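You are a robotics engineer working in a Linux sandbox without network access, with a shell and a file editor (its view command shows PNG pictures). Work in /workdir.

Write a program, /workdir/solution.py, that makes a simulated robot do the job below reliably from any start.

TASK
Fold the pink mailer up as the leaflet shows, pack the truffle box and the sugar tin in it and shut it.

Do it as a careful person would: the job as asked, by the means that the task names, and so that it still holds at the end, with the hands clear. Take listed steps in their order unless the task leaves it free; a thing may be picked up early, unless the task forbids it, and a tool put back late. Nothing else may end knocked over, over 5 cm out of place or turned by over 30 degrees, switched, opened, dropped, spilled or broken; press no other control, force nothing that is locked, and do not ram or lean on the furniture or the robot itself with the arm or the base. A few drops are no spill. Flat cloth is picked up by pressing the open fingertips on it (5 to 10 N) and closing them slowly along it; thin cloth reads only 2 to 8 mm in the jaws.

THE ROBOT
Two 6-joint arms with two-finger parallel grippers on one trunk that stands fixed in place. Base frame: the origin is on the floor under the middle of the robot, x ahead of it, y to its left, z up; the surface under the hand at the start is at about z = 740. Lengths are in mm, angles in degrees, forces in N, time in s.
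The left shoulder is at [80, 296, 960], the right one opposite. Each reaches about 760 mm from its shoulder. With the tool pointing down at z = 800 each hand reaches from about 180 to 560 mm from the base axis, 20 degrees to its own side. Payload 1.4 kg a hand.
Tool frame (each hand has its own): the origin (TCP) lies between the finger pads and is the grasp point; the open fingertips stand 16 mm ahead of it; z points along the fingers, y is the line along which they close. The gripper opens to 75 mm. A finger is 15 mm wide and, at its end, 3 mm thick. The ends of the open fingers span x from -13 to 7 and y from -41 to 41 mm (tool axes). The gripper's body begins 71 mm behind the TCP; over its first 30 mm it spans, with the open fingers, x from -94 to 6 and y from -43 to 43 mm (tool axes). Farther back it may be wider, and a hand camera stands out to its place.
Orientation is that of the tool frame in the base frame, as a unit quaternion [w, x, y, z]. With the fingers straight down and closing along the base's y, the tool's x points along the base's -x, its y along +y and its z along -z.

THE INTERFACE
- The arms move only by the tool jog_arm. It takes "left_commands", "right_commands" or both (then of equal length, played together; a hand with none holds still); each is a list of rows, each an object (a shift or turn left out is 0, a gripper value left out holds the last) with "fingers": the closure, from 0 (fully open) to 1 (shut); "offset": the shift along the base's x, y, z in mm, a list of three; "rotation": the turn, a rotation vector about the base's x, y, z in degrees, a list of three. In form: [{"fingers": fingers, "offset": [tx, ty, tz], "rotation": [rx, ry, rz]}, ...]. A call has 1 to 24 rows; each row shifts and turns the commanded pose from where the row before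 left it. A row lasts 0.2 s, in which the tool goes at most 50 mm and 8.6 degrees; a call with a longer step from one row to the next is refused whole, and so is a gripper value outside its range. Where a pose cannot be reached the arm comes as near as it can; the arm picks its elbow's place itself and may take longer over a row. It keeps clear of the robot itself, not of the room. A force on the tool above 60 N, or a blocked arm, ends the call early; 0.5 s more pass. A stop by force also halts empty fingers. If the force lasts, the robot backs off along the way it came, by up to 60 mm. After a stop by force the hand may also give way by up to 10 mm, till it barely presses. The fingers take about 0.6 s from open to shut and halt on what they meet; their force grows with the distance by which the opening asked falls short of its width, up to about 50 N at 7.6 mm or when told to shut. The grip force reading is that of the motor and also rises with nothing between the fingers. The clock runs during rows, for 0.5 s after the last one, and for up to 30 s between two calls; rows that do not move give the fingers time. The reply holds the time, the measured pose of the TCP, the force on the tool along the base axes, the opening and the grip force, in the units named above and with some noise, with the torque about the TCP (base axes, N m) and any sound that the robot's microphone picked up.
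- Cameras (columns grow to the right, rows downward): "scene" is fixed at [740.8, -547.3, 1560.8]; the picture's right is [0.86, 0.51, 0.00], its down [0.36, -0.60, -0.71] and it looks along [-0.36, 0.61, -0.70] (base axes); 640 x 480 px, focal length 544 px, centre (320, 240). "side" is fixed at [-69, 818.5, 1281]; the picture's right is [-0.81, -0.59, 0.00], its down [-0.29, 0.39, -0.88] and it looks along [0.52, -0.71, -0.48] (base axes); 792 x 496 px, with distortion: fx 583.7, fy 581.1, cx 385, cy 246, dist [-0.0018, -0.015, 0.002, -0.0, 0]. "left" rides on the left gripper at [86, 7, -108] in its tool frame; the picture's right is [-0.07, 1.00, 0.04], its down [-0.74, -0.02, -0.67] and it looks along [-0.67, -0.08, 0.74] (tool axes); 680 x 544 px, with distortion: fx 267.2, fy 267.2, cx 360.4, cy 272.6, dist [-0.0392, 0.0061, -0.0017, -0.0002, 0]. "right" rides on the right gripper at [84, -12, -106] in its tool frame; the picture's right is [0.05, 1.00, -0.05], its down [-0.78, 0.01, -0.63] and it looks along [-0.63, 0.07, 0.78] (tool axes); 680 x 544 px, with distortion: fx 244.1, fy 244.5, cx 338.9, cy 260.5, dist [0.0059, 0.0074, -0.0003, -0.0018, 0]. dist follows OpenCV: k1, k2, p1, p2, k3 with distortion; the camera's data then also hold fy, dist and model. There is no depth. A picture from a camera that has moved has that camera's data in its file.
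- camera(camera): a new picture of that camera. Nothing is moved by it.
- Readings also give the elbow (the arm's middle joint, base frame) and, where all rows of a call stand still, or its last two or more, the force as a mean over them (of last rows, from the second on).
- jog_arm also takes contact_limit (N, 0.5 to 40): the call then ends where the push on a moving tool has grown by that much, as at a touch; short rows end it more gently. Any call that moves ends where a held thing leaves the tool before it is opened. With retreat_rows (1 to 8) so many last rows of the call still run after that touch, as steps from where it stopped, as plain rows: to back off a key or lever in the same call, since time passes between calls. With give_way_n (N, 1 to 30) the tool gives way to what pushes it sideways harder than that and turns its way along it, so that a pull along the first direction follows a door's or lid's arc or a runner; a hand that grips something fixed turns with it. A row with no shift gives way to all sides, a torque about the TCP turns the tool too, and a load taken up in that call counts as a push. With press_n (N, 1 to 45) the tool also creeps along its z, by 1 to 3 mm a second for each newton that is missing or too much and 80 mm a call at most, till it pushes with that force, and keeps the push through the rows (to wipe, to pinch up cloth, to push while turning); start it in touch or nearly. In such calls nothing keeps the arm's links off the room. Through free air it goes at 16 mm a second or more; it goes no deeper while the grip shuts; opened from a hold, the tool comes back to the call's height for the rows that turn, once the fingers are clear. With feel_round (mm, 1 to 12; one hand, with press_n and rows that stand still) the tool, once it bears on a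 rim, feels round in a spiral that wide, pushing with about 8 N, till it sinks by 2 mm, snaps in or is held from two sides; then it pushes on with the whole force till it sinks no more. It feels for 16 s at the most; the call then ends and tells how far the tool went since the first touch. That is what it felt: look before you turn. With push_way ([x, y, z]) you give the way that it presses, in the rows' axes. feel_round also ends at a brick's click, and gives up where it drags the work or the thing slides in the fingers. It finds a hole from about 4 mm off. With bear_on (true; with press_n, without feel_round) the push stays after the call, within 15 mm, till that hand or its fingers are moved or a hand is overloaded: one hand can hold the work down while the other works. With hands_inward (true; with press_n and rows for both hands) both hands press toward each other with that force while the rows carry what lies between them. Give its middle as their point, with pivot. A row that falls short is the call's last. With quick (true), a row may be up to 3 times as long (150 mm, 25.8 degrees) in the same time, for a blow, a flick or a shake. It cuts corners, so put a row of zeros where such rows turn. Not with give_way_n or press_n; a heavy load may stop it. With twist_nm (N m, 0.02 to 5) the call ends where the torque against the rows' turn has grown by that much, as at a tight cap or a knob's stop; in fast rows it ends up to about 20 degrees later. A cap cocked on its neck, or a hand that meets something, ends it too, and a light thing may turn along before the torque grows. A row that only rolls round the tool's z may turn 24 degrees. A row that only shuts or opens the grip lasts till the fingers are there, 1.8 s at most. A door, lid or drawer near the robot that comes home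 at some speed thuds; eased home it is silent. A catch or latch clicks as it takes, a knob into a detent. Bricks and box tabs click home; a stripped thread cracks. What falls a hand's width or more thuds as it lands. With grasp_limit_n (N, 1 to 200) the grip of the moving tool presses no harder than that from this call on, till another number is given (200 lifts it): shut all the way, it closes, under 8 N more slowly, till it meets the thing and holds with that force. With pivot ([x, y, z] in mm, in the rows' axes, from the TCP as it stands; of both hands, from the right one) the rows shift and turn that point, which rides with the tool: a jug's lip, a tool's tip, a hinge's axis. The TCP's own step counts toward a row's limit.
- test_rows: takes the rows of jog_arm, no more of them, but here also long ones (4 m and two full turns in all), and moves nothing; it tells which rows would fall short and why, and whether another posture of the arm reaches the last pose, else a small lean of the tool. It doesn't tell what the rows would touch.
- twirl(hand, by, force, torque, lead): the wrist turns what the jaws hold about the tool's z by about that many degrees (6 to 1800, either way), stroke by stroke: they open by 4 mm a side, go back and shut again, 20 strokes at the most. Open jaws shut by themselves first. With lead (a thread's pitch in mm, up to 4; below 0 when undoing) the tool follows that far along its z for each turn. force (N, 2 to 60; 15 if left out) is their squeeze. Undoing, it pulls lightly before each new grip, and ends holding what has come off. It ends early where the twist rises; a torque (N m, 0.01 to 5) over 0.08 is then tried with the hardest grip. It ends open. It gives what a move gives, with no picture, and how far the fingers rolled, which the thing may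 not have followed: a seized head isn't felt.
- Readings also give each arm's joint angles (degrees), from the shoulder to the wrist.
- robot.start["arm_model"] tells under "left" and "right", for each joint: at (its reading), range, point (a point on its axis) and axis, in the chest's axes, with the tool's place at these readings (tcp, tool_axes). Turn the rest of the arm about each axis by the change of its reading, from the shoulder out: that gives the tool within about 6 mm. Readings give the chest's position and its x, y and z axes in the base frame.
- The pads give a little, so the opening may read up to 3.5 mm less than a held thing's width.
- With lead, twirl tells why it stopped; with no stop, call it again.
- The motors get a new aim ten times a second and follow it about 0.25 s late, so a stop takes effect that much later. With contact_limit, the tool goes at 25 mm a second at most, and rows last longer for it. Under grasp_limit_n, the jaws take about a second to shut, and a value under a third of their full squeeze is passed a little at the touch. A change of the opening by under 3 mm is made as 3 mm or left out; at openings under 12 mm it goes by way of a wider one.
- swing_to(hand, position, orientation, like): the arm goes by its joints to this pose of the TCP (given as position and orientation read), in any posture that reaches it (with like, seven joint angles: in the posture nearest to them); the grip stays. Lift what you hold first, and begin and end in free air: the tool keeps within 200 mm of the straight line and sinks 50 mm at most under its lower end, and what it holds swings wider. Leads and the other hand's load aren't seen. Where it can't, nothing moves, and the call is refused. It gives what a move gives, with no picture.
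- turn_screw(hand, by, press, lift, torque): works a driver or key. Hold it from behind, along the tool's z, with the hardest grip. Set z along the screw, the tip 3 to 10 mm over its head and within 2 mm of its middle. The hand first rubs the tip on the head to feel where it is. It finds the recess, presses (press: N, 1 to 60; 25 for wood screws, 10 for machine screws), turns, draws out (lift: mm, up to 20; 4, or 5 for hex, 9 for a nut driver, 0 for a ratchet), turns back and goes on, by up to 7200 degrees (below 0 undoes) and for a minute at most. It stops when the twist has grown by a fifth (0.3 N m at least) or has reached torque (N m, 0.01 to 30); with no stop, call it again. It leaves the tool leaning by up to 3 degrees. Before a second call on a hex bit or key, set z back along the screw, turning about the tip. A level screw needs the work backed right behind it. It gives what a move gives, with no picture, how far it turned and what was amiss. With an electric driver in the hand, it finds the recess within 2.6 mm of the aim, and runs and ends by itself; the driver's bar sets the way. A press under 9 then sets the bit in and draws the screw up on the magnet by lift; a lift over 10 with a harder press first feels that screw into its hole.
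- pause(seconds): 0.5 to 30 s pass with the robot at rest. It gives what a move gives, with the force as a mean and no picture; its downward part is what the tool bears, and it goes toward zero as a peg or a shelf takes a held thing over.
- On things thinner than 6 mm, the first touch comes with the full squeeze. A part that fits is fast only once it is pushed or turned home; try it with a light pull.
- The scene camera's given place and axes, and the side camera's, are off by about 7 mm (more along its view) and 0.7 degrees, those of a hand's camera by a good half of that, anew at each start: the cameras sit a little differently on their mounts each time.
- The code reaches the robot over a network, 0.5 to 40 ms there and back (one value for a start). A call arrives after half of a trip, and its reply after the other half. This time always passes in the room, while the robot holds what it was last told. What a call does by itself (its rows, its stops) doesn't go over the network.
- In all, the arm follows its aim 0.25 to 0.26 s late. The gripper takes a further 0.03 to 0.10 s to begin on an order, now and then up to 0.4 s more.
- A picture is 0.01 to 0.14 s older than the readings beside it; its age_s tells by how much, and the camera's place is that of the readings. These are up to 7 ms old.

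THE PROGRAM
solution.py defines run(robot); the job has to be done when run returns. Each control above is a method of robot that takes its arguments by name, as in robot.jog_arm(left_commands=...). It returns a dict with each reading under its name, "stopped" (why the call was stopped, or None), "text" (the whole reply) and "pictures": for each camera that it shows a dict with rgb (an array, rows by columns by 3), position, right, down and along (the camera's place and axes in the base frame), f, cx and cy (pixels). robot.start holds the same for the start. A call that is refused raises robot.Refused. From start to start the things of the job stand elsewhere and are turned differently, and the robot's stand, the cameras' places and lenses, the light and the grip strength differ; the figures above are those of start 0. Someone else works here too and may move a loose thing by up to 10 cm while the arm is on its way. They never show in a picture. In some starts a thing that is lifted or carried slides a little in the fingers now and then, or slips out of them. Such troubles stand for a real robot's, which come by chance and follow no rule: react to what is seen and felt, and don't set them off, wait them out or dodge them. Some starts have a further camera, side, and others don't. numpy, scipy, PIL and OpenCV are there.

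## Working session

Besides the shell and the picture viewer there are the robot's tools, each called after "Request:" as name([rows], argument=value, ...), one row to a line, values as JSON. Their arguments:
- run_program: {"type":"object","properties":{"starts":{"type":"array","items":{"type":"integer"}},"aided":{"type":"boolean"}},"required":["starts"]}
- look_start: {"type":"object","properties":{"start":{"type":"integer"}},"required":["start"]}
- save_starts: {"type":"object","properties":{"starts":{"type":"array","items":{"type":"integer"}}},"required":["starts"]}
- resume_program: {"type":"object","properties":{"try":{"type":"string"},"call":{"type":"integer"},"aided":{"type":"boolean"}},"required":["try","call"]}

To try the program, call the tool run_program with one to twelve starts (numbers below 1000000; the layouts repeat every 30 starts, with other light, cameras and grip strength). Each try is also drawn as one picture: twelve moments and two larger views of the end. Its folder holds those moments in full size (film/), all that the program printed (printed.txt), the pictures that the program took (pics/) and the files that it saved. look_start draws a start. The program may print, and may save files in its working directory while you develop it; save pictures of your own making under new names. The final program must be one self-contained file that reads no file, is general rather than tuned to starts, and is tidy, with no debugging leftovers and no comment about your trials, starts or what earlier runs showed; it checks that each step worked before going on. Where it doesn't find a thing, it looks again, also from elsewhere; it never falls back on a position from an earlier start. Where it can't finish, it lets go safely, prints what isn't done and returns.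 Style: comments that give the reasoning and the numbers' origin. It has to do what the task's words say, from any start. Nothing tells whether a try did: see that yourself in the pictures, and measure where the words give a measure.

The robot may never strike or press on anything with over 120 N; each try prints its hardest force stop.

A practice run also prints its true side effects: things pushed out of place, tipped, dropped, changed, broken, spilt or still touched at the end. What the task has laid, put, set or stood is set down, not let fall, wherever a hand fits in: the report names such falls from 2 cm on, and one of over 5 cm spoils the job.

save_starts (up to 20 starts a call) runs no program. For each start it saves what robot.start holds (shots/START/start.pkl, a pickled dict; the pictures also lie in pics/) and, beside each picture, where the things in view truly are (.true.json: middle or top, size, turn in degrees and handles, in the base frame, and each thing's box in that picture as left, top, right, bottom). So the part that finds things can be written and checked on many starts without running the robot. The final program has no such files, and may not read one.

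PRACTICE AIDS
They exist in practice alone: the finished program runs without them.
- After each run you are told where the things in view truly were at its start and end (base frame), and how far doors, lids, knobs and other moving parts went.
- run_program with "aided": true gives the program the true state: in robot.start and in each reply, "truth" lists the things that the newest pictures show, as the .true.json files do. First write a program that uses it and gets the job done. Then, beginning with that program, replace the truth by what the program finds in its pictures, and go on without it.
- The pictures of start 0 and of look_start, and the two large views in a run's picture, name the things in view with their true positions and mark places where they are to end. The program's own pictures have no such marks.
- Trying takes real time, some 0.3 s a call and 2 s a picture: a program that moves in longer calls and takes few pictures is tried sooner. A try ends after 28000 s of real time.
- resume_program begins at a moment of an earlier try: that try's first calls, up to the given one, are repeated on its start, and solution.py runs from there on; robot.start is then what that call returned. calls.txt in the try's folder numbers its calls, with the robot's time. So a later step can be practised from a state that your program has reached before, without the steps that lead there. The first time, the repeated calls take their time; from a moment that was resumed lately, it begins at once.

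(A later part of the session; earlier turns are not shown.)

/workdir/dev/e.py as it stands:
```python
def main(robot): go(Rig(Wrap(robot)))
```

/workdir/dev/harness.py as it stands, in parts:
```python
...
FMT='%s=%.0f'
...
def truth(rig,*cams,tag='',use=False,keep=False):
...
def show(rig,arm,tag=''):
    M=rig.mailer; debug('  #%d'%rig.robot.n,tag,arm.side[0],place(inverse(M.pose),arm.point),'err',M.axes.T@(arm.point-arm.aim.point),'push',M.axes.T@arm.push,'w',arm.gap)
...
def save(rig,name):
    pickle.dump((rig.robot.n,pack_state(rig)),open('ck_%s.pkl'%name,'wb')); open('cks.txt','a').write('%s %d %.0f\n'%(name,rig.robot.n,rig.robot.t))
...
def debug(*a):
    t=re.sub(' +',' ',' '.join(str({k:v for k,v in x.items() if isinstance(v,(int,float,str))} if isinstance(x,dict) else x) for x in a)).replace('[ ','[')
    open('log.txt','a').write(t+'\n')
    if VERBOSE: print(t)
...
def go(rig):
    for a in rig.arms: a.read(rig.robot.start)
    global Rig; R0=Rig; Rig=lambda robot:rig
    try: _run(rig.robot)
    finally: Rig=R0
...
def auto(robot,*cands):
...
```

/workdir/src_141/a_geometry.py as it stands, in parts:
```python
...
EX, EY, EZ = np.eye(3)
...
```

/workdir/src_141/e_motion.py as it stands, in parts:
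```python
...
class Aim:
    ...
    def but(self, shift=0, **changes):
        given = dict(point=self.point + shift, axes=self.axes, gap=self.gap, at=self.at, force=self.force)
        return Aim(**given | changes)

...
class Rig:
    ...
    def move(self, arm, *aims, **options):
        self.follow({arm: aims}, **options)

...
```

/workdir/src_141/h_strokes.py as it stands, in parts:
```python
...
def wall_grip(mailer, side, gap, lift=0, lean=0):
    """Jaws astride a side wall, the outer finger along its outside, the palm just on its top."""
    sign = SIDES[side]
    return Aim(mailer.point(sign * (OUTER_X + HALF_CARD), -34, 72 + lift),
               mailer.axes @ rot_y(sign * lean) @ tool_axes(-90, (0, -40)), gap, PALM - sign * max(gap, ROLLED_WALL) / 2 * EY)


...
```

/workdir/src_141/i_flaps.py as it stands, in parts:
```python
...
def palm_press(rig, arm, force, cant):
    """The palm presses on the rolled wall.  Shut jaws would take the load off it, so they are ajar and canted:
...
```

```bash
cd /workdir/runs/142_start98; sed -n '/close the left side 0/,/close the left side 1/p' log.txt | cut -c1-330; sed -n '380,394p' calls.txt | cut -c1-400; grep -n -A3 "^#38[6-9]\|^#39[0-2]" texts.txt | cut -c1-900 | head -60
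```

```text
== close the left side 0
 room 3 set_up
 ('0', '-3 r riw f(-15,-3); -3 r rwt f(-4,-48); -3 r row f(-4,-48)') [94.8 -34. ] [-0. 6.4 -7.7]
#371 look lr [421.4 7.2] -90.6 low=48(+0)
 #372 near r [98.5 -46.2 96.2] err [3.7 -6.4 -3.7] push [0.4 0.7 1.4] w 43.6
 #373 hold r [91.6 -31.6 70.8] err [0.5 -2.6 -1.2] push [0.7 0.5 -2.4] w 8.8
 #374 hold r [91.5 -29.8 72.8] err [0.3 -0.7 0.8] push [0.3 0.2 -12.3] w 8.8
 #376 l [-86.5 5.2 17.4] err [-0.4 -0.8 -1.5] push [0.3 0.7 -1.9] w 8.5
 #377 TRUE [428, 9, 751] -92 fw=88 bw=88 lfe=90 lbe=90 low=90 lwt=60 liw=120 rfe=90 rbe=90 row=90 rwt=93 riw=87
 #380 TRUE [428, 8, 751] -92 fw=88 bw=88 lfe=90 lbe=90 low=90 lwt=67 liw=113 rfe=90 rbe=90 row=90 rwt=93 riw=87
 #382 l [-67.4 -43.7 63.6] err [1.9 -5.7 -4.9] push [2.3 6.1 -45.9] w 14.8
 #383 TRUE [429, 9, 752] -93 fw=88 bw=88 lfe=90 lbe=90 low=90 lwt=70 liw=109 rfe=90 rbe=90 row=90 rwt=93 riw=87
 #384 l [-85.2 -42.9 64.2] err [1.8 -4.9 -4.3] push [2.5 5.7 -48. ] w 14.6
 #385 TRUE [429, 9, 752] -93 fw=88 bw=88 lfe=90 lbe=90 low=90 lwt=70 liw=109 rfe=90 rbe=90 row=90 rwt=93 riw=87
stopped in row 3 (left hand): the held thing left the tool; the commanded pose is now the measured one [1.2, -1.4, 1.8] [0.8, 0.9, -1.6]
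 #389 TRUE [432, 8, 752] -93 fw=87 bw=87 lfe=90 lbe=90 low=90 lwt=71 liw=109 rfe=90 rbe=90 row=90 rwt=93 riw=87
stopped in row 15 (left hand): the force on the tool passed its limit at 60 N (the readings are from after the stop); the commanded pose is now the measured one [-1.3, 2.0, 4.8] [1.0, 1.1, -1.2]
TROUBLE a move ended early: stopped in row 15 (left hand): the force on the tool passed its limit at 60 N (the readings are from after the stop); the commanded pose is now the measured one do_job act close_side latch_side move follow
 #392 TRUE [435, 6, 753] -93 1 fw=88 bw=87 lfe=91 lbe=91 low=90 lwt=69 liw=110 rfe=90 rbe=90 row=90 rwt=93 riw=87
 travel r -3 ends 24 36 at 0/18 25 r own [-5 13 93 76 1 -6]
#405 look lr [425.8 5.2] -90.5 fw=88(-0) bw=89(+0) low=50(-0) liw=108(+1)
== close the left side 1
380 688.0 s camera
381 689.1 s jog_arm
382 692.9 s jog_arm
383 692.9 s camera
384 698.0 s jog_arm
385 698.0 s camera
386 699.7 s jog_arm
387 701.2 s jog_arm
388 702.4 s jog_arm
389 702.4 s camera
390 703.5 s jog_arm
391 706.9 s jog_arm
392 706.9 s camera
393 709.5 s jog_arm
394 711.6 s jog_arm
```

```bash
cd /workdir/runs/142_start98; ls p3[4-9]*; sed -n '/close the right side 0/,/close the left side 0/p' log.txt | cut -c1-230; python -c "
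from PIL import Image
import glob
fs=sorted(glob.glob('p37[7-9]*')+glob.glob('p38*')+glob.glob('p39[0-3]*'))
print(fs)
ims=[Image.open(f).resize((510,408)) for f in fs][:6]
W=Image.new('RGB',(1530,816))
for k,i in enumerate(ims): W.paste(i,(k%3*510,k//3*408))
W.save('/workdir/dev/m.png')
"; head -c 1500 texts.txt
```

```text
p343_scene.jpg
p352_right.jpg
p355_right.jpg
p358_right.jpg
p366_scene.jpg
p377_left.jpg
p380_left.jpg
p383_left.jpg
p385_left.jpg
p389_left.jpg
p392_scene.jpg
== close the right side 0
 room 4 set_up
 ('7', '4 arms link-1 link-1') [-33. 12.] [0.5 2.5 -9.7]
#317 look rl [428.9 2.3] -89.1
 #318 near l [-34.1 12.8 11.2] err [-1.1 0.8 0.7] push [0.4 0.3 -0.9] w 70.0
 #319 hold l [-32. 11.8 2.2] err [-0.1 0.6 0.7] push [0.3 0.1 -3.4] w 70.0
 #320 hold l [-29.2 13.3 3.8] err [2.6 2.1 2.3] push [0.8 0.3 -19.6] w 70.0
 #323 r [88.8 42.9 43.4] err [-1.2 -4. -3.1] push [0.8 -4.9 0.1] w 2.2
 #324 TRUE [426, 2, 751] -90 fw=92 bw=45 lfe=88 lbe=90 low=49 lwt=2 rfe=88 rbe=89 row=50 rwt=3 riw=32
 #325 r [45.6 3.9 42.7] err [0.6 -3.1 -2.3] push [0.8 -0.4 -6.6] w 2.2
 #326 TRUE [426, 2, 751] -90 fw=92 bw=45 lfe=88 lbe=90 low=49 lwt=2 rfe=88 rbe=89 row=50 rwt=3 riw=32
 travel l -1 ends 22 6 at 28/30 -3 r rbe f(-15,-3); 4 l own [-24 61 37 77 0 -27]; 7 r riw h(-6,-68)
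#330 look l [426. 0.6] -88.7 bw=45(+0)
 #333 l [-42.2 5.8 43.6] err [2.8 -1.2 -1.4] push [0. 0.6 -7.1] w 2.2
 #334 TRUE [424, 0, 751] -89 bw=45 lfe=88 lbe=89 low=49 lwt=2 liw=25 rfe=88 rbe=90 row=50 rwt=3 riw=32
 #337 l [-47.9 21.4 44.6] err [-2.9 0.4 -0.4] push [0.9 0.5 -7.5] w 2.2
 #338 TRUE [422, 11, 751] -90 fw=92 bw=88 lfe=88 lbe=93 low=49 lwt=2 liw=25 rfe=88 rbe=90
#342 look r [420.2 9.6] -90.6 bw=88(-0)
back wall 87.68084945790585
 #343 TRUE [422, 11, 751] -90 fw=92 bw=88 lfe=88 lbe=93 low=49 lwt=2 liw=25 rfe=88 row=49 rwt=3 riw=32
 room 3 set_up
 ('0', '-4 l lbe f(1,-9)') [-36.7 25.3] [-0.2 7. -7.1]
#349 look r [418.8 11.9] -91.1 row=49(+0)
 #351 r [87.5 10.5 27.7] err [1.4 4.5 8.9] push [-1. 1.4 -5.8] w 8.3
 #352 TRUE [418, 12, 751] -92 bw=88 lfe=88 lbe=94 low=49 lwt=2 liw=25 rfe=90 rbe=90 row=90 rwt=58 riw=122
 #355 TRUE [420, 12, 751] -91 bw=88 lfe=88 lbe=93 low=49 lwt=2 liw=25 rfe=90 rbe=90 row=90 rwt=60 riw=120
 #357 heard: click, click
 #357 r [72.2 -38.6 66.6] err [3. -0.6 -1.9] push [-0.7 0.6 -44.5] w 14.2
 #358 TRUE [420, 11, 752] -90 bw=88 lfe=88 lbe=92 low=49 lwt=2 liw=25 rfe=90 rbe=90 row=90 rwt=95 riw=86
stopped in row 3 (right hand): the held thing left the tool; the commanded pose is now the measured one [0.0, 0.8, 0.4] [0.6, 0.0, -0.7]
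#365 look rl [421.6 8.5] -90.8 l=-3(+0)
 #366 TRUE [423, 8, 751] -91 lfe=88 lbe=93 low=49 lwt=2 liw=25 rfe=90 rbe=90 row=90 rwt=93 riw=86
== close the left side 0
['p377_left.jpg', 'p380_left.jpg', 'p383_left.jpg', 'p385_left.jpg', 'p389_left.jpg', 'p392_scene.jpg']
1 taken
2 taken
3 taken
4 taken
5 left joints allow a turn about the tool's z of: [110.0, -130.0]
6 right joints allow a turn about the tool's z of: [130.0, -110.0]
7 left joints allow a turn about the tool's z of: [170.0, -70.0]
8 taken
9 left joints allow a turn about the tool's z of: [200.0, -40.0]
10 taken
11 left joints allow a turn about the tool's z of: [60.0, -20.0]
12 taken
13 left joints allow a turn about the tool's z of: [230.0, -10.0]
14 taken
15 left joints allow a turn about the tool's z of: [210.0, -30.0]
16 taken
17 left joints allow a turn about the tool's z of: [220.0, -20.0]
18 taken
19 left joints allow a turn about the tool's z of: [90.0, -150.0]
20 left joints allow a turn about the tool's z of: [50.0, -190.0]
21 taken
22 left joints allow a turn about the tool's z of: [30.0, -210.0]
23 taken
24 left joints allow a turn about the tool's z of: [10.0, -230.0]
25 taken
26 left joints allow a turn about the tool's z of: [110.0, -130.0]
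27 right joints allow a turn about the tool's z of: [60.0, -180.0]
28 taken
29 right joints allow a turn about the tool's z of: [30.0, -50.0]
30 taken
31 right joints allow a turn about the tool's z of: [20.0, -220.0]
32 taken
33 right joints allow a turn about the tool's z of: [10.0, -230.0]
34 taken
35 right joints allow a turn about the tool's z of: [130.0, -110.0]
36 right joints allow a turn about the tool's z of: [180.0, -60.0]
37 taken
38 right joints allow a turn about the tool's z of: [220.0, -10.0]
39 taken
40 right
```

View /workdir/dev/m.png

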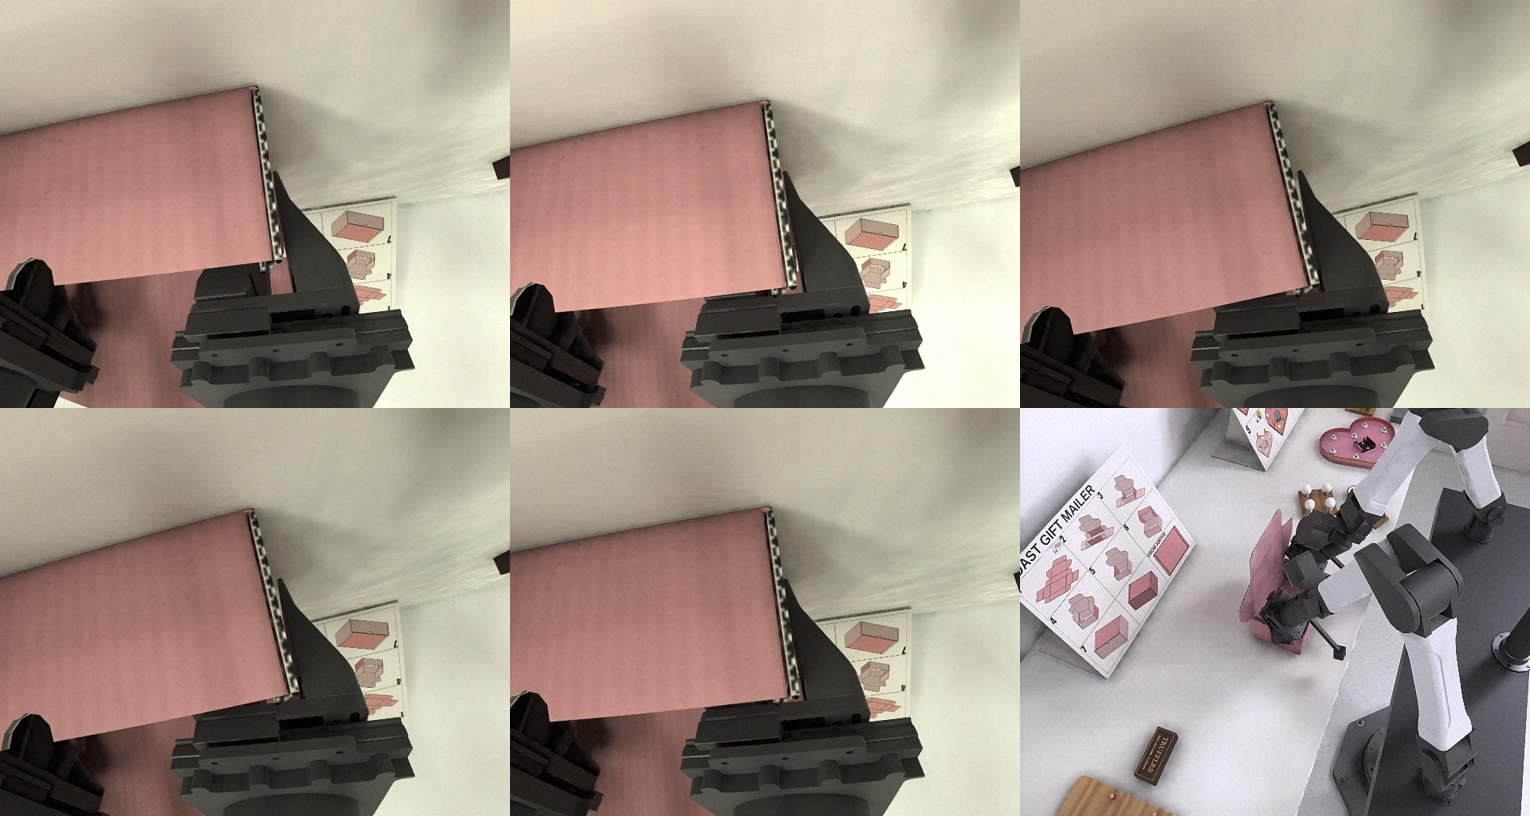

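```bash
cd /workdir/src; grep -n "^PALM\|^PAD\|^TIP\|ROLLED_WALL *=\|^WALL_HEIGHT\|WALL_Y *=\|WALL_Y," *.py | head; sed -n '/^def look/,/^def /p' g_survey.py; cd ../dev; cat use.py | head -60; grep -n "def show" -A25 *.py | head -60
```

```text
b_mailer.py:7:WALL_Y, LID_Y, TUCK_Y, TUCK_END = 59.0, 126.2, 240.8, 301.0
b_mailer.py:9:WALL_HEIGHT, ROLLED_WALL = 68.5, 9.4
b_mailer.py:47:    panels = [Panel("base", None, strip(OUTER_X, -WALL_Y, WALL_Y), "ffff"),
b_mailer.py:48:              Panel("front wall", "base", strip(EAR_X, -WALL_Y, -125.5), "ffcf"),
b_mailer.py:49:              Panel("back wall", "base", strip(EAR_X, WALL_Y, LID_Y), "ffff"),
d_calibration.py:7:TIP_CORNER = vec(6.5, 1.7, 15.7)  # The fingertip's corner that the camera sees; y from the finger's inner face.
e_motion.py:10:TIP = vec(2, 0, 16)  # the middle of the fingers' ends
e_motion.py:11:PAD = vec(1, 0, 8)  # where shut jaws bear on card
e_motion.py:12:PALM = vec(6, 0, -64)  # the edge of the gripper's body between the fingers
h_strokes.py:66:        hold = Aim(rig.mailer.point((76 - 28 * sin(lean) / cos(lean)) * arm.sign, -WALL_Y, 48), axes, 0, force=-15 * EZ)
def look(rig, *arms, shift=4, creases=()):
    """Measures the mailer anew from where these hands are, and corrects their own places by the same fit.
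    Gives their views."""
    views = [*map(rig.view, arms), *map(rig.fixed_view, ["scene"] if creases else [])]
    given = [view.pose for view in views]
    for leeway in (1, 2.5):
        for view, pose in zip(views, given):
            view.pose, view.doubt = pose, view.doubt * leeway
        mailer, share = (measure if creases else fit_mailer)(views, rig.mailer, shift * leeway, creases)
        if share > 0.62:
            break
    else:  # Other creases may have given way a little, too.
        loosened, share = fit_mailer(views, mailer, shift, {name: 3 for name, angle in mailer.angles.items() if abs(angle) > 10})
        mailer = mailer.moved(loosened.pose)
    if share < 0.45:
        raise Trouble("the mailer is not as it was expected")
    rig.mailer = mailer
    for arm, view, pose in zip(arms, views, given):
        arm.correction = view.pose @ inverse(pose)
    follow_goods(rig, views[len(arms):])
    debug("share %.2f" % share) if share < 0.62 else 0
    return views[:len(arms)]


def inspect(rig, creases):
import glob,pickle,json,sys,time
exec(compile(''.join(open(f).read() for f in sorted(glob.glob('/workdir/src/*.py'))),'/workdir/dev/all.py','exec'))
open('/workdir/dev/all.py','w').write(''.join(open(f).read() for f in sorted(glob.glob('/workdir/src/*.py'))))
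np.set_printoptions(precision=1,suppress=True,linewidth=200)
def things(s):
    T={}
    for f in sorted(glob.glob(f'/workdir/shots/{s}/pics/*.true.json')):
        for t in json.load(open(f))['things']: T[t['name']]=t
    return T
def start(s): return pickle.load(open(f'/workdir/shots/{s}/start.pkl','rb'))
def load(f):
    p=json.load(open(f.replace('.png','.json'))); p['rgb']=cv2.imread(f)[...,::-1].copy(); return p
def sheet(ims,cols,out='/workdir/dev/m.png'):
    h=max(i.shape[0] for i in ims); w=max(i.shape[1] for i in ims); S=np.zeros((h*-(-len(ims)//cols),w*cols,3),np.uint8)
    for k,i in enumerate(ims): S[k//cols*h:,k%cols*w:][:i.shape[0],:i.shape[1]]=i if i.ndim==3 else i[...,None]
    cv2.imwrite(out,S[...,::-1])
exec(open('/workdir/dev/harness.py').read())
exec(open('/workdir/dev/seq.py').read())
def pic_of(r,n):
    k=sum('camera' in l for l in open(r+'/calls.txt').read().split('\n')[:n])
    return sorted(f for f in glob.glob(r+'/pics/*.png') if not f.split('/')[-1].startswith('000'))[k-1]
all.py:365:    def shows(self, points):
all.py-366-        return sample(self.hidden, self.pixels(points), 1) < 0.5
all.py-367-
all.py-368-
all.py-369-MAP_CELL = 4.0
all.py-370-MAP_CORNER = vec(0, -700)
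all.py-371-MAP_SHAPE = (250, 350)
all.py-372-
all.py-373-
all.py-374-def map_points(height):
all.py-375-    """The cells of a map of the table, as points at this height."""
all.py-376-    cells = np.moveaxis(np.indices(MAP_SHAPE), 0, -1) * MAP_CELL + MAP_CORNER
all.py-377-    return np.dstack([cells, np.full(MAP_SHAPE, height)])
all.py-378-
all.py-379-
all.py-380-def search_blank(views, height, yaws=range(-180, 180, 3)):
all.py-381-    """Matches the flat blank's shape against the pink on the table.  Gives its pose and a score up to 1."""
all.py-382-    points = map_points(height)
all.py-383-    votes = sum(np.nan_to_num(2 * sample(v.pink, v.pixels(points)) - 1) * v.shows(points) for v in views)
all.py-384-    radius = int(330 / MAP_CELL)
all.py-385-    votes = np.pad(np.clip(votes, -1, 1).astype(np.float32), radius)
all.py-386-    cells = (np.indices((2 * radius + 1,) * 2) - radius) * MAP_CELL
all.py-387-    flat = np.dstack([*cells, 0 * cells[0]])
all.py-388-    inside = (np.min([panel.beyond(flat) for panel in PANELS], 0) < 1).astype(np.float32)
all.py-389-    shape = 2 * inside - cv2.dilate(inside, disc(7))
all.py-390-    best = (-1, None)
--
harness.py:28:def show(rig,arm,tag=''):
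harness.py-29-    M=rig.mailer; debug('  #%d'%rig.robot.n,tag,arm.side[0],place(inverse(M.pose),arm.point),'err',M.axes.T@(arm.point-arm.aim.point),'push',M.axes.T@arm.push,'w',arm.gap)
harness.py-30-_look=look
harness.py-31-def tangles(R): return {p.name:R.truth['pink mailer '+p.name]['now'] for p in PANELS[1:] if 'pink mailer '+p.name in R.truth}
harness.py-32-def look(rig,*arms,**kw):
harness.py-33-    R=rig.robot; R.truth={}; guess=rig.mailer; got=[]
harness.py-34-    def spy(f):
harness.py-35-        def g(a):
harness.py-36-            v=f(a); got.append(({**R.pic,'rgb':cv2.imencode('.png',np.asarray(R.pic['rgb'],np.uint8),[cv2.IMWRITE_PNG_COMPRESSION,1])[1]},getattr(a,'side',None),v.pose,v.anchor,np.packbits(v.hidden))); return v
harness.py-37-        return g
harness.py-38-    rig.view,rig.fixed_view=spy(rig.view),spy(rig.fixed_view); r=0
harness.py-39-    try: r=_look(rig,*arms,**kw)
harness.py-40-    finally:
harness.py-41-        del rig.view,rig.fixed_view
harness.py-42-        pickle.dump(dict(views=got,pose=guess.pose,angles=guess.angles,kw=kw,truth=R.truth,out=(rig.mailer.pose,rig.mailer.angles)),open('look%03d.pkl'%R.n,'wb'))
harness.py-43-        M=rig.mailer; T=M.folded(tangles(R))
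harness.py-44-        debug('#%d look'%R.n,''.join(a.side[0] for a in arms),M.middle[:2],'%.1f'%heading(M.axes[:,0]),*['%s=%.0f'%(SHORT[k],M.bend(k))+('(%+.0f)'%(M.bend(k)-T.bend(k)) if R.truth else '') for k in kw.get('creases') or {}])
harness.py-45-    return r
harness.py-46-def pack_state(o):
harness.py-47-    if isinstance(o,(list,tuple)): return type(o)(pack_state(x) for x in o)
harness.py-48-    if isinstance(o,dict): return {k:pack_state(v) for k,v in o.items()}
harness.py-49-    if type(o).__name__ in globals() and hasattr(o,'__dict__'): return {'__cls':type(o).__name__,**{k:pack_state(v) for k,v in o.__dict__.items() if k not in('robot','arms','shapes')}}
harness.py-50-    return o
harness.py-51-def unpack_state(o):
harness.py-52-    if isinstance(o,(list,tuple)): return type(o)(unpack_state(x) for x in o)
harness.py-53-    if isinstance(o,dict):
--
lib0.py:22:    def show(s,tag,h):
lib0.py-23-        r=s.last; print('%6.1f'%r['t'],tag,h,r[h+'_position'],'err',np.round(s.pose(h)[0]-s.cmd[h][0],1),'F',r[h+'_contact_force'],'T',r[h+'_torque'],'dq',np.round(joints(h,r)-ik(h,*s.cmd[h])[0],1),'w',r[h+'_width'],r['stopped'] or '',[l for l in r['text'].split('\n') if 'sound' in l or 'short' in l] or '')
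lib0.py-24-    def move(s,left=None,right=None,v=30,w=7,grip={},tag=None,hold=0,**kw):
lib0.py-25-        paths={h:(p if isinstance(p,list) else [p]) for h,p in(('left',left),('right',right)) if p is not None}
lib0.py-26-        for h in grip: paths.setdefault(h,[s.cmd[h]])
lib0.py-27-        m=max(len(p) for p in paths.values()); rows={h:[] for h in paths}; cur=dict(s.cmd)
```

```bash
cd /workdir/runs; for r in 142_* 133_* 124_* 122_*; do echo -n "$r: "; awk '/== close the (right|left) side/{p=1} /== pack/{p=0} p' $r/log.txt | grep -E "== close|look [lr]+ |push \[[-0-9. ]* -[345][0-9]\.|heard|TRUE" | awk '/== close/{printf "\n   %s %s:", $4,$6; next} /look/{l=$0; next} /TRUE/{t=$0; next} /heard/{printf " %s", $3 $4; next} {match(l,/\[[^]]*\] -?[0-9.]+/); a=substr(l,RSTART,RLENGTH); match(t,/\[[^]]*\] -?[0-9]+/); b=substr(t,RSTART,RLENGTH); match($0,/err \[[^]]*\]/); printf " | seen %s true %s %s", a,b,substr($0,RSTART,RLENGTH)}' | cut -c1-260; echo; done | head -130
```

```text
142_start60: 
   right 0: click,click | seen [417. 4.] -90.5 true [419, 2, 742] -89 err [2. -0.1 -4.3]
   left 0: click,click | seen [421.1 -0.5] -88.6 true [424, 0, 742] -89 err [2. 0.9 -6.4]

142_start65: 
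   right 0: click,click | seen [424.8 -4.4] -92.3 true [426, -5, 736] -92 err [1.7 -0.8 -1.5]
   left 0: click,click | seen [425.7 -7.7] -91.5 true [428, -8, 736] -93 err [0.1 1.9 -0.4]

142_start66: 
   right 0: click,click | seen [416.9 1.4] -90.3 true [420, -1, 743] -89 err [2.3 2.6 -0.8]
   left 0: click,click | seen [419.9 -1.6] -89.2 true [421, -1, 743] -90 err [-1.6 0.6 -0.6]

142_start67: 
   right 0: click,click | seen [421.7 1.5] -90.4 true [421, 2, 741] -90 err [-0.3 -4.6 -5.6]
   left 0: | seen [421.4 -0.2] -90.1 true [424, -1, 741] -90 err [4.8 -2.4 0.1] | seen [421.4 -0.2] -90.1 true [424, -1, 741] -90 err [4.5 -1.5 0.1] click,click | seen [421.4 -0.2] -90.1 true [424, -1, 741] -90 err [4.2 -1.9 -2.6]

142_start69: 
   right 0: click,click | seen [415.7 3.5] -91.0 true [416, 2, 737] -90 err [-0.4 -2.8 -5.2]
   left 0: click,click | seen [416. 1.5] -90.2 true [417, 0, 737] -90 err [4.7 -2.7 -4.5]

142_start70: 
   right 0: click,click | seen [421.5 3.1] -89.6 true [424, 3, 739] -89 err [-1.6 0.5 -2.3]
   left 0: click,click | seen [424.4 2.3] -88.3 true [427, 3, 739] -88 err [5.7 -4.4 -6. ]

142_start91: 
   right 0: click,click | seen [417.2 2.6] -90.3 true [420, 2, 742] -90 err [-0.4 -3.3 -2.6]
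   left 0: click,click | seen [419.1 0.2] -89.6 true [422, 0, 742] -90 err [0.7 -2. -0.7]

142_start93: 
   right 0: | seen [420.6 -1. ] -88.8 true [424, -1, 743] -88 err [-0.6 -2.3 -0.8] click,click | seen [420.6 -1. ] -88.8 true [424, -1, 743] -88 err [-0.4 -1.5 -3. ]
   left 0: click,click | seen [423. -2.3] -88.2 true [426, -3, 743] -89 err [-1.1 -2.3 1.4]

142_start94: 
   right 0: click,click | seen [418.8 1.6] -90.2 true [422, 5, 734] -90 err [-4.1 1. -5.4]
   left 0: click,click | seen [422. 1.2] -89.4 true [424, 0, 734] -90 err [0.9 -0.9 -4.8]

142_start98: 
   right 0: click,click | seen [418.8 11.9] -91.1 true [420, 12, 751] -91 err [3. -0.6 -1.9]
   left 0: | seen [421.4 7.2] -90.6 true [428, 8, 751] -92 err [1.9 -5.7 -4.9] | seen [421.4 7.2] -90.6 true [429, 9, 752] -93 err [1.8 -4.9 -4.3]
   left 1:
   left 2:
   left 3:
   left 4:

133_start16: 
   right 0: click,click | seen [414.6 3.1] -90.7 true [416, 3, 742] -90 err [-0.8 -2.2 -2.4]
   left 0: click,click | seen [417.3 0.4] -90.1 true [419, 1, 742] -90 err [0.8 -2.6 -2.1]

133_start26: 
   right 0: click,click | seen [425.4 -7.7] -88.5 true [429, -4, 740] -88 err [0.3 2.5 0.7]
   left 0: click,click | seen [429.2 -7.1] -87.1 true [434, -5, 740] -88 err [-2.9 -3.5 -0.2]

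133_start28: 
   right 0: click,click | seen [417.3 2.2] -90.8 true [419, 2, 746] -90 err [-4.6 -3.6 -9.1]
   left 0: click,click | seen [418.8 -1.1] -90.1 true [422, -3, 746] -91 err [5.4 -2. -4.7]

133_start29: 
   right 0: click,click | seen [415.4 -4.5] -88.3 true [419, -3, 739] -87 err [-0.6 1. -3.8]
   left 0: click,click | seen [416.6 -7.8] -87.2 true [422, -9, 739] -88 err [1.9 -1.3 -2.7]

133_start48: 
   right 0: click,click | seen [409.5 -0.5] -91.1 true [411, 1, 734] -90 err [-0.7 -2.4 -2.4]
   left 0: click,click | seen [411.3 -2.5] -89.9 true [412, -3, 734] -90 err [3.4 -4.9 -8.4]

133_start50: 
   right 0: click,click | seen [416.3 -2.5] -89.6 true [419, -4, 740] -89 err [0.3 -0.5 -0.5]
   left 0: click,click | seen [420.8 -2.7] -88.7 true [424, -3, 740] -89 err [2.8 -3.6 -1.8]

133_start53: 
   right 0: click,click | seen [417.6 1.9] -89.9 true [420, 3, 741] -89 err [3. 0.1 -0.4]
   left 0: click,click | seen [420.1 1.5] -89.0 true [425, 0, 741] -90 err [1. -0.2 -3.9]

133_start54: 
   right 0: | seen [419.7 2.8] -89.9 true [422, 5, 749] -90 err [-1.8 -0.7 2.9] | seen [419.7 2.8] -89.9 true [421, 5, 749] -89 err [-1.2 -1. 2.8] | seen [419.7 2.8] -89.9 true [422, 5, 749] -89 err [-1.3 -0.4 2.5] | seen [419.7 2.8] -89.9 true [421, 5, 749] -
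   left 0: click,click | seen [420.5 3.3] -89.0 true [423, 4, 749] -89 err [0.9 -1.9 -4.8]

133_start62: 
   right 0: click,click | seen [424.6 -2. ] -89.4 true [426, 0, 744] -89 err [0.4 0.8 0.5]
   left 0: click,click | seen [425.6 -1.7] -88.7 true [428, -1, 744] -89 err [1.3 -3.3 -3.6]

133_start72: 
   right 0: click,click | seen [425.3 12.1] -89.4 true [428, 14, 736] -89 err [-1.8 -2.3 -5.1]
   left 0: click,click | seen [416.6 -0.6] -90.3 true [420, -1, 736] -91 err [-2.9 -5.1 -1.3]

124_start105: 
   right 0: click,click | seen [450. -2.8] -88.3 true [452, 0, 743] -87 err [-3.8 -0.7 -3.2]
   left 0: click,click | seen [451.5 -3.8] -87.3 true [454, -3, 743] -88 err [2.5 -1.7 -3.7]

124_start30: 
   right 0: click,click | seen [417.5 3.3] -90.3 true [421, 2, 742] -89 err [0.9 1.5 -3.5]
   left 0: click,click | seen [420. 2.3] -89.3 true [423, 3, 742] -90 err [2.2 -1.3 -6. ]

124_start32: 
   right 0: click,click | seen [418.8 -1.9] -89.5 true [421, 1, 744] -89 err [2.5 1.2 -0.8]
   left 0: click,click | seen [419.9 -2.9] -88.5 true [427, -5, 744] -90 err [1.9 -1.3 -3.3]

124_start40: 
   right 0: click,click | seen [421.3 9. ] -90.6 true [426, 10, 739] -89 err [-3.9 3.4 -4. ]
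   left 0: click,click | seen [424.7 7.9] -89.2 true [427, 7, 739] -89 err [4.3 -2.8 -5.8]

124_start41: 
   right 0: click,click | seen [415.2 -11.3] -92.3 true [416, -10, 746] -92 err [-3.5 -3. -7.5]
   left 0: | seen [414.2 -10.9] -92.0 true [416, -11, 746] -92 err [-1.1 2.8 2.2] | seen [414.2 -10.9] -92.0 true [417, -12, 746] -93 err [-0.7 2.6 1.9] | seen [414.2 -10.9] -92.0 true [417, -12, 746] -93 err [-1.2 2.8 2.7] | seen [414.2 -10.9] -92.0 true [417

124_start42: 
   right 0:

124_start44: 
   right 0: click,click | seen [424.3 0.7] -90.2 true [426, 0, 746] -90 err [3. 0.2 -0.5]
   left 0: click,click | seen [425.1 -0.7] -89.7 true [427, -1, 746] -90 err [1.4 -1.1 -0. ]

124_start61: 
   right 0: click,click | seen [416.7 0.8] -90.0 true [418, 0, 742] -89 err [-0.8 -2.1 -2.7]
   left 0: click,click | seen [420.8 -3.1] -88.4 true [422, -4, 742] -89 err [0.4 -2.2 -0.6]

124_start63: 
   right 0: click,click | seen [419.3 0.3] -89.1 true [423, 1, 743] -88 err [-1.6 0.5 -1. ]
   left 0: click,click | seen [423.7 -2.6] -87.6 true [426, -2, 743] -88 err [-3.1 -0.2 -0.7]

124_start64: 
   right 0: click,click | seen [419.6 3.3] -90.9 true [422, 3, 734] -91 err [-1.9 -4.7 -5.7]
   left 0: click,click | seen [421.9 0.9] -90.9 true [424, 1, 734] -91 err [0.6 -0.5 -5.2]

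124_start68: 
   right 0: click,click | seen [420.3 0.3] -90.6 true [424, 0, 751] -89 err [2.6 -1.6 -2.1]
   left 0: click,click | seen [423.6 -1.4] -89.6 true [425, 0, 751] -90 err [0.6 -4.9 -6.6]

124_start81: 
   right 0: click,click | seen [418.9 2.1] -90.2 true [422, 4, 746] -89 err [1.4 1.9 -1.5]
   left 0: click,click | seen [423.3 0.7] -88.7 true [427, -2, 746] -90 err [4.6 -0.1 -4.3]
```

```bash
cd /workdir/runs; f(){ sed -n "/close the $2 side 0/,/== /p" $1/log.txt | sed -E 's/(fw|bw|[lr]fe|[lr]be)=([0-9]+)/\1\2/g' | tail -n $3 | cut -c1-170; }; f 133_start54 right 26; f 124_start41 left 22; f 142_start67 left 17
```

```text
 #363 r [67.5 -38.7 71.4] err [-1.8 -0.7 2.9] push [-1.1 3.6 -47.1] w 13.6
 #364 TRUE [421, 5, 749] -89 bw89 lfe88 lbe90 low=49 lwt=3 liw=32 rfe90 rbe91 row=90 rwt=69 riw=109
 #365 r [85.8 -39. 71.3] err [-1.2 -1. 2.8] push [-1.3 3.6 -47.8] w 13.3
 #366 TRUE [421, 5, 749] -89 bw89 lfe88 lbe90 low=49 lwt=3 liw=32 rfe90 rbe91 row=90 rwt=69 riw=109
 #369 TRUE [422, 5, 749] -89 bw89 lfe88 lbe90 low=49 lwt=3 liw=32 rfe90 rbe90 row=90 rwt=69 riw=112
 #371 r [64.4 -38.4 71. ] err [-1.3 -0.4 2.5] push [-2.1 5.7 -52.1] w 15.5
 #372 TRUE [421, 5, 749] -89 bw89 lfe88 lbe90 low=49 lwt=3 liw=32 rfe90 rbe90 row=90 rwt=70 riw=109
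 #373 r [86.3 -38.1 71.2] err [-0.7 -0.1 2.7] push [-2. 4.9 -53.5] w 15.2
 #374 TRUE [422, 5, 749] -89 bw89 lfe88 lbe90 low=49 lwt=3 liw=32 rfe90 rbe90 row=90 rwt=69 riw=110
 #377 TRUE [422, 5, 749] -89 bw88 lfe88 lbe90 low=49 lwt=3 liw=32 rfe90 rbe90 row=90 rwt=69 riw=111
 #379 r [72. -38.1 71.3] err [-2.5 -0.1 2.8] push [-1.8 5.6 -51.2] w 13.6
 #380 TRUE [422, 5, 749] -89 bw88 lfe88 lbe90 low=49 lwt=3 liw=32 rfe90 rbe91 row=90 rwt=69 riw=110
 #381 r [85. -37.5 71.5] err [-2. 0.5 3. ] push [-1.7 4.5 -51.7] w 13.3
 #382 TRUE [422, 5, 749] -89 bw88 lfe88 lbe90 low=49 lwt=3 liw=32 rfe90 rbe91 row=90 rwt=69 riw=109
 #385 TRUE [422, 6, 749] -89 bw88 lfe88 lbe90 low=49 lwt=3 liw=32 rfe90 rbe90 row=90 rwt=69 riw=111
 #387 r [58.3 -37.3 71.2] err [-2.3 0.7 2.7] push [-2.6 8. -53.4] w 13.9
 #388 TRUE [422, 6, 749] -89 bw88 lfe88 lbe90 low=49 lwt=3 liw=32 rfe90 rbe90 row=90 rwt=69 riw=109
 #389 r [85.3 -36.9 71.6] err [-1.7 1.1 3.1] push [-2.4 6. -54.9] w 13.6
 #390 TRUE [422, 6, 749] -89 bw88 lfe88 lbe90 low=49 lwt=3 liw=32 rfe90 rbe90 row=90 rwt=69 riw=110
 #393 TRUE [422, 6, 749] -89 bw88 lfe88 lbe90 low=49 lwt=3 liw=32 rfe90 rbe90 row=90 rwt=73 riw=108
 #394 heard: click, click
 #395 r [69.2 -37.4 68.7] err [-1. 0.6 0.2] push [-2. 6. -52.2] w 14.9
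 #396 TRUE [421, 6, 749] -89 bw88 lfe88 lbe89 low=49 lwt=3 liw=32 rfe90 rbe90 row=90 rwt=94 riw=86
#402 look rl [420.2 3.2] -88.6 l=-3(+0)
 #403 TRUE [422, 5, 749] -89 lfe88 lbe86 low=49 lwt=3 liw=32 rfe90 rbe90 row=90 rwt=93 riw=86
== close the left side 0
 #420 TRUE [416, -11, 746] -92 bw88 lfe90 lbe90 low=90 lwt=56 liw=123 rfe90 rbe90 row=90 rwt=95 riw=86
 #422 l [-70.3 -35.2 70.7] err [-1.1 2.8 2.2] push [0.8 0.4 -45.8] w 14.8
 #423 TRUE [417, -12, 746] -93 bw88 lfe90 lbe90 low=90 lwt=70 liw=109 rfe90 rbe90 row=90 rwt=95 riw=86
 #424 l [-87.7 -35.4 70.4] err [-0.7 2.6 1.9] push [0.9 0.2 -45.6] w 14.6
 #425 TRUE [417, -12, 746] -93 bw88 lfe90 lbe90 low=90 lwt=70 liw=109 rfe90 rbe90 row=90 rwt=95 riw=86
 #428 TRUE [417, -12, 746] -93 bw87 lfe90 lbe90 low=90 lwt=71 liw=109 rfe90 rbe90 row=90 rwt=95 riw=86
 #430 l [-66.9 -35.2 71.2] err [-1.2 2.8 2.7] push [1.1 1.7 -50.7] w 15.4
 #431 TRUE [417, -12, 746] -93 bw87 lfe90 lbe90 low=90 lwt=70 liw=108 rfe90 rbe90 row=90 rwt=95 riw=86
 #432 l [-87.5 -35.1 71.4] err [-0.5 2.9 2.9] push [0.9 0.7 -50.4] w 15.1
 #433 TRUE [417, -12, 746] -93 bw87 lfe90 lbe90 low=90 lwt=70 liw=108 rfe90 rbe90 row=90 rwt=95 riw=86
 #436 TRUE [417, -12, 746] -93 bw87 lfe90 lbe90 low=90 lwt=69 liw=111 rfe90 rbe90 row=90 rwt=95 riw=86
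 #438 l [-75.6 -35.1 71.5] err [-1.1 2.9 3. ] push [1. 1.8 -50.4] w 15.1
 #439 TRUE [417, -12, 746] -93 bw87 lfe90 lbe90 low=90 lwt=69 liw=109 rfe90 rbe90 row=90 rwt=95 riw=86
 #440 l [-88. -34.9 71.6] err [-1. 3.1 3.1] push [0.9 0.6 -50.2] w 15.1
 #441 TRUE [417, -12, 746] -93 bw87 lfe90 lbe90 low=90 lwt=69 liw=110 rfe90 rbe90 row=90 rwt=95 riw=86
 #444 TRUE [417, -12, 746] -93 bw87 lfe90 lbe90 low=90 lwt=68 liw=112 rfe90 rbe90 row=90 rwt=95 riw=86
 #446 heard: click, click
 #446 l [-61.1 -35.4 68. ] err [-0.5 2.6 -0.5] push [0.8 2.7 -50.2] w 13.2
 #447 TRUE [417, -12, 746] -93 bw89 lfe90 lbe90 low=90 lwt=94 liw=86 rfe90 rbe90 row=90 rwt=95 riw=86
#454 look lr [416.3 -13.2] -93.2 l=-1(+0)
 #455 TRUE [417, -13, 746] -93 lfe90 lbe90 low=90 lwt=93 liw=86 rfe90 rbe90 row=90 rwt=91 riw=88
== pack the truffle box 0
 #378 near r [97.3 -39.4 99.9] err [2.5 0.4 0. ] push [0.2 -0.8 1.3] w 44.1
 #379 hold r [93.4 -33.7 73.7] err [1.1 0.8 1.7] push [-0.2 0.5 -3.6] w 8.7
 #380 hold r [92.4 -33.1 74.1] err [0.1 1.3 2.1] push [0. -0. -12.6] w 8.7
 #382 l [-84.7 9.7 26. ] err [1.4 3.7 7.1] push [1.1 2.8 -6.7] w 8.1
 #383 TRUE [423, 0, 741] -90 bw88 lfe90 lbe90 low=90 lwt=57 liw=123 rfe90 rbe90 row=90 rwt=94 riw=87
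 #386 TRUE [424, -1, 741] -90 fw88 bw87 lfe90 lbe90 low=90 lwt=70 liw=110 rfe90 rbe90 row=90 rwt=94 riw=87
 #388 l [-64.5 -40.4 68.6] err [4.8 -2.4 0.1] push [1.8 7.2 -47.9] w 13.5
 #389 TRUE [424, -1, 741] -90 fw88 bw87 lfe90 lbe90 low=90 lwt=69 liw=110 rfe90 rbe90 row=90 rwt=94 riw=87
 #390 l [-82.5 -39.5 68.6] err [4.5 -1.5 0.1] push [1.6 6. -48.6] w 13.2
 #391 TRUE [424, -1, 741] -90 fw88 bw87 lfe90 lbe90 low=90 lwt=69 liw=110 rfe90 rbe90 row=90 rwt=94 riw=87
 #394 TRUE [424, -1, 741] -90 fw88 bw87 lfe90 lbe90 low=90 lwt=70 liw=110 rfe90 rbe90 row=90 rwt=94 riw=87
 #395 heard: click, click
 #396 l [-61.5 -39.9 65.9] err [4.2 -1.9 -2.6] push [2.2 8.6 -50.5] w 12.6
 #397 TRUE [424, -1, 741] -90 bw89 lfe90 lbe90 low=90 lwt=94 liw=86 rfe90 rbe90 row=90 rwt=94 riw=87 rlw=1
#404 look lr [425.7 -2.4] -90.9 l=-1(+0)
 #405 TRUE [426, -3, 741] -91 lfe90 lbe90 low=90 lwt=93 liw=86 rfe90 rbe90 row=90 rwt=92 riw=88 rlw=1
== pack the truffle box 0
```

```bash
cd /workdir/dev; sed -n 1,28p harness.py; cat seq.py | head -70; cat mk.sh; cat ../runs/133_start54/cks.txt | sed -n 13,15p;  cat ../runs/124_start41/cks.txt | sed -n 13,15p; cat ../runs/142_start67/cks.txt | sed -n 13,15p
```

```text
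# ---- development harness (not part of the final program) ----
import pickle, os, time, traceback
np.set_printoptions(precision=1,suppress=True,linewidth=200)
SHORT={p.name:''.join(w[0] for w in p.name.split()) for p in PANELS}
class Wrap:
    def __init__(s,robot,n=0): s.r=robot; s.start=robot.start; s.Refused=robot.Refused; s.n=n; s.truth={}; s.pics=[]; s.t=0
    def __getattr__(s,k):
        def f(**kw):
            s.n+=1; r=getattr(s.r,k)(**kw); s.t=r.get('t',s.t)
            if k=='camera': s.truth.update({t['name']:t for t in r.get('truth') or []}); s.pic=r['pictures'][kw['camera']]
            for l in r['text'].split('\n'):
                if not l.startswith(('left_','right_','chest','t:')): open('texts.txt','a').write('%d %s\n'%(s.n,l[:300]))
                if re.search('sound|short|click|heard|thud|microph',l): debug('  #%d'%s.n,l[:200])
            return r
        return f
QUIET=()
FMT='%s=%.0f'
def angs(d): return ' '.join(FMT%(SHORT[k],v) for k,v in d.items() if abs(v)>.7 and SHORT[k] not in QUIET)
def truth(rig,*cams,tag='',use=False,keep=False):
    R=rig.robot
    if R.start.get('truth') is None: return {}
    if cams and not keep: R.truth={}
    for c in cams: R.camera(camera=c); cv2.imwrite('p%03d_%s.jpg'%(R.n,c),np.asarray(R.pic['rgb'],np.uint8)[...,::-1])
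    m=R.truth.get('pink mailer'); A={p.name:R.truth['pink mailer '+p.name]['now'] for p in PANELS[1:] if 'pink mailer '+p.name in R.truth}
    if m: debug('  #%d TRUE'%R.n,tag,[int(v) for v in m['centre']],int(m['yaw']),m['tilt'] or '',angs(A))
    if use: rig.mailer=rig.mailer.folded(A)
    return A
def show(rig,arm,tag=''):

#!/bin/bash
cd /workdir; cat src/*.py dev/harness.py dev/seq.py dev/e.py > solution.py; python -m py_compile solution.py
rrow 319 603
crs 403 754
cls 428 800
rrow 354 654
crs 406 747
cls 455 832
rrow 320 580
crs 372 674
cls 405 735
```

```bash
cd /workdir/dev; sed -n '/^def auto/,/^def [b-z]/p;/^def go/,/^def [a-f,h-z]/p' harness.py; cat > e.py <<'E'
QUIET=('lfe','lbe','rfe','rbe','row','rwt','riw','low'); FMT='%s=%.1f'
def latch_side(rig, arm):
    heard, astride = rig.clicks, wall_grip(rig.mailer, arm.side, 14)
    rig.move(arm, astride.but(6 * EZ), astride.but(force=-8 * EZ), speed=5, rest=1)
    show(rig, arm); truth(rig, arm.side)
    rig.move(arm, wall_grip(rig.mailer, arm.side, 0).but(force=-8 * EZ), rest=2)
    show(rig, arm); truth(rig, arm.side)
    for force,cant in ((10,10),(14,10),(18,10),(22,10),(26,11),(30,11),(35,12),(40,13),(44,13),(44,20),(44,0),(20,0),(20,10),(20,20),(10,20),(10,0),(15,0),(15,15)):
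        rig.move(arm, palm_press(rig, arm, force, cant), speed=15, rest=2)
        debug(force,cant); show(rig, arm); truth(rig, arm.side)
        if rig.clicks>=heard+2: break
    raise SystemExit
def main(robot):
    global UNTIL; UNTIL='cls'
    try: go(auto(robot,'142:crs'))
    except SystemExit: pass
E
./mk.sh
```

```text
def go(rig):
    for a in rig.arms: a.read(rig.robot.start)
    global Rig; R0=Rig; Rig=lambda robot:rig
    try: _run(rig.robot)
    finally: Rig=R0
_Tr=Trouble.__init__
def _ti(s,t): _Tr(s,t); debug('TROUBLE',t,*[f.name for f in traceback.extract_stack()[-7:-1]])
Trouble.__init__=_ti
def bname(i):
def auto(robot,*cands):
    "restores the checkpoint whose arms stand as the robot's do now"
    import glob
    best=None
    for c in cands:
        for f in glob.glob('/workdir/runs/%s*/ck_%s.pkl'%tuple(c.split(':'))):
            rig=restore(robot,f.split('/')[-2]+'/../'+f.split('/')[-2],f.split('ck_')[-1][:-4]) if 0 else None
            n,st=pickle.load(open(f,'rb')); d=sum(norm(st[s]['reading'][:3,3]-robot.start[s+'_position']) for s in SIDES)
            if best is None or d<best[0]: best=(d,f)
    assert best[0]<6,best
    return restore(robot,best[1].split('/')[-2]+'/',best[1].split('ck_')[-1][:-4])
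```

Request:
resume_program(try="142_start98", call=366, aided=true)

```text
start 98: the program ran to its end; ended at 707 s after 44 calls; force stops 0; side effects: gift right side is still touched; gift right inner is still touched; gift left side is still touched; gift left inner is still touched; gift right roll is still touched; gift left roll is still touched; picture: runs/143_start98/film.png
truly, at the start (base frame, mm): pink mailer middle [457.0, 134.0, 751.0], turned -134.0 degrees; truffle box middle [577.0, 418.0, 761.0], turned 91.0 degrees; pink mailer inside top [460.0, 131.0, 753.0], turned -134.0 degrees; sugar tin middle [398.0, -199.0, 760.0], turned 113.0 degrees; pink mailer right inner wall middle [317.0, -9.0, 751.0], turned to 0.0 degrees (shut 90.0, open 0.0); pink mailer right wall top middle [342.0, 17.0, 751.0], turned to 0.0 degrees (shut 90.0, open 0.0); pink mailer right outer wall middle [368.0, 43.0, 751.0], turned to -0.0 degrees (shut 90.0, open 0.0); copper post middle [355.0, 534.0, 781.0], turned 32.0 degrees; pink mailer right front ear middle [311.0, 115.0, 751.0], turned to -0.0 degrees (shut 90.0, open 0.0); pink mailer right back ear middle [441.0, -13.0, 751.0], turned to 0.0 degrees (shut 90.0, open 0.0); copper post middle [319.0, 635.0, 781.0], turned -12.0 degrees; pink mailer right lid wing middle [513.0, -71.0, 751.0], turned to 0.0 degrees (shut 90.0, open 0.0); copper post middle [383.0, 684.0, 781.0], turned 12.0 degrees; pink mailer front wall middle [391.0, 198.0, 751.0], turned to 0.0 degrees (shut 90.0, open 0.0); pink mailer back wall middle [523.0, 69.0, 751.0], turned to -0.0 degrees (shut 90.0, open 0.0); copper post middle [346.0, 745.0, 781.0], turned -11.0 degrees
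truly, at the end (base frame, mm): pink mailer middle [431.0, 8.0, 752.0], turned -92.0 degrees; truffle box middle [577.0, 418.0, 761.0], turned 91.0 degrees; pink mailer inside top [435.0, 8.0, 753.0], turned -92.0 degrees; sugar tin middle [394.0, -439.0, 760.0], turned 53.0 degrees; pink mailer left outer wall middle [435.0, 101.0, 785.0], turned to 90.0 degrees (shut 90.0, open 0.0); pink mailer left inner wall middle [435.0, 94.0, 785.0], turned to 85.9 degrees (shut 90.0, open 0.0); pink mailer right outer wall middle [427.0, -86.0, 785.0], turned to 89.6 degrees (shut 90.0, open 0.0); pink mailer right inner wall middle [428.0, -79.0, 785.0], turned to 87.5 degrees (shut 90.0, open 0.0); pink mailer right back ear middle [461.0, -84.0, 784.0], turned to 89.5 degrees (shut 90.0, open 0.0); pink mailer left front ear middle [401.0, 99.0, 784.0], turned to 89.6 degrees (shut 90.0, open 0.0); pink mailer left back ear middle [468.0, 96.0, 784.0], turned to 89.6 degrees (shut 90.0, open 0.0); pink mailer left wall top middle [435.0, 97.0, 818.0], turned to 94.4 degrees (shut 90.0, open 0.0); pink mailer right wall top middle [427.0, -82.0, 818.0], turned to 93.0 degrees (shut 90.0, open 0.0); pink mailer right front ear middle [394.0, -81.0, 784.0], turned to 89.5 degrees (shut 90.0, open 0.0); pink mailer back wall middle [491.0, 5.0, 785.0], turned to 88.6 degrees (shut 90.0, open 0.0); pink mailer front wall middle [371.0, 10.0, 785.0], turned to 88.6 degrees (shut 90.0, open 0.0)
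truly, parts that move: pink mailer right inner wall turns from 90 (shut) to 0 (open) degrees: 0 at the start, 0 to 121.5 on the way, 87.5 at the end; pink mailer right wall top turns from 90 (shut) to 0 (open) degrees: 0 at the start, 0 to 94.9 on the way, 93 at the end; pink mailer right outer wall turns from 90 (shut) to 0 (open) degrees: -0 at the start, -0 to 90.4 on the way, 89.6 at the end; pink mailer right front ear turns from 90 (shut) to 0 (open) degrees: -0 at the start, -72.1 to 149.2 on the way, 89.5 at the end; pink mailer right back ear turns from 90 (shut) to 0 (open) degrees: 0 at the start, 0 to 156 on the way, 89.5 at the end; pink mailer right lid wing turns from 90 (shut) to 0 (open) degrees: 0 at the start, 0 to 0.6 on the way, 0.6 at the end; pink mailer front wall turns from 90 (shut) to 0 (open) degrees: 0 at the start, 0 to 159.3 on the way, 88.6 at the end; pink mailer back wall turns from 90 (shut) to 0 (open) degrees: -0 at the start, -0 to 88.6 on the way, 88.6 at the end
```

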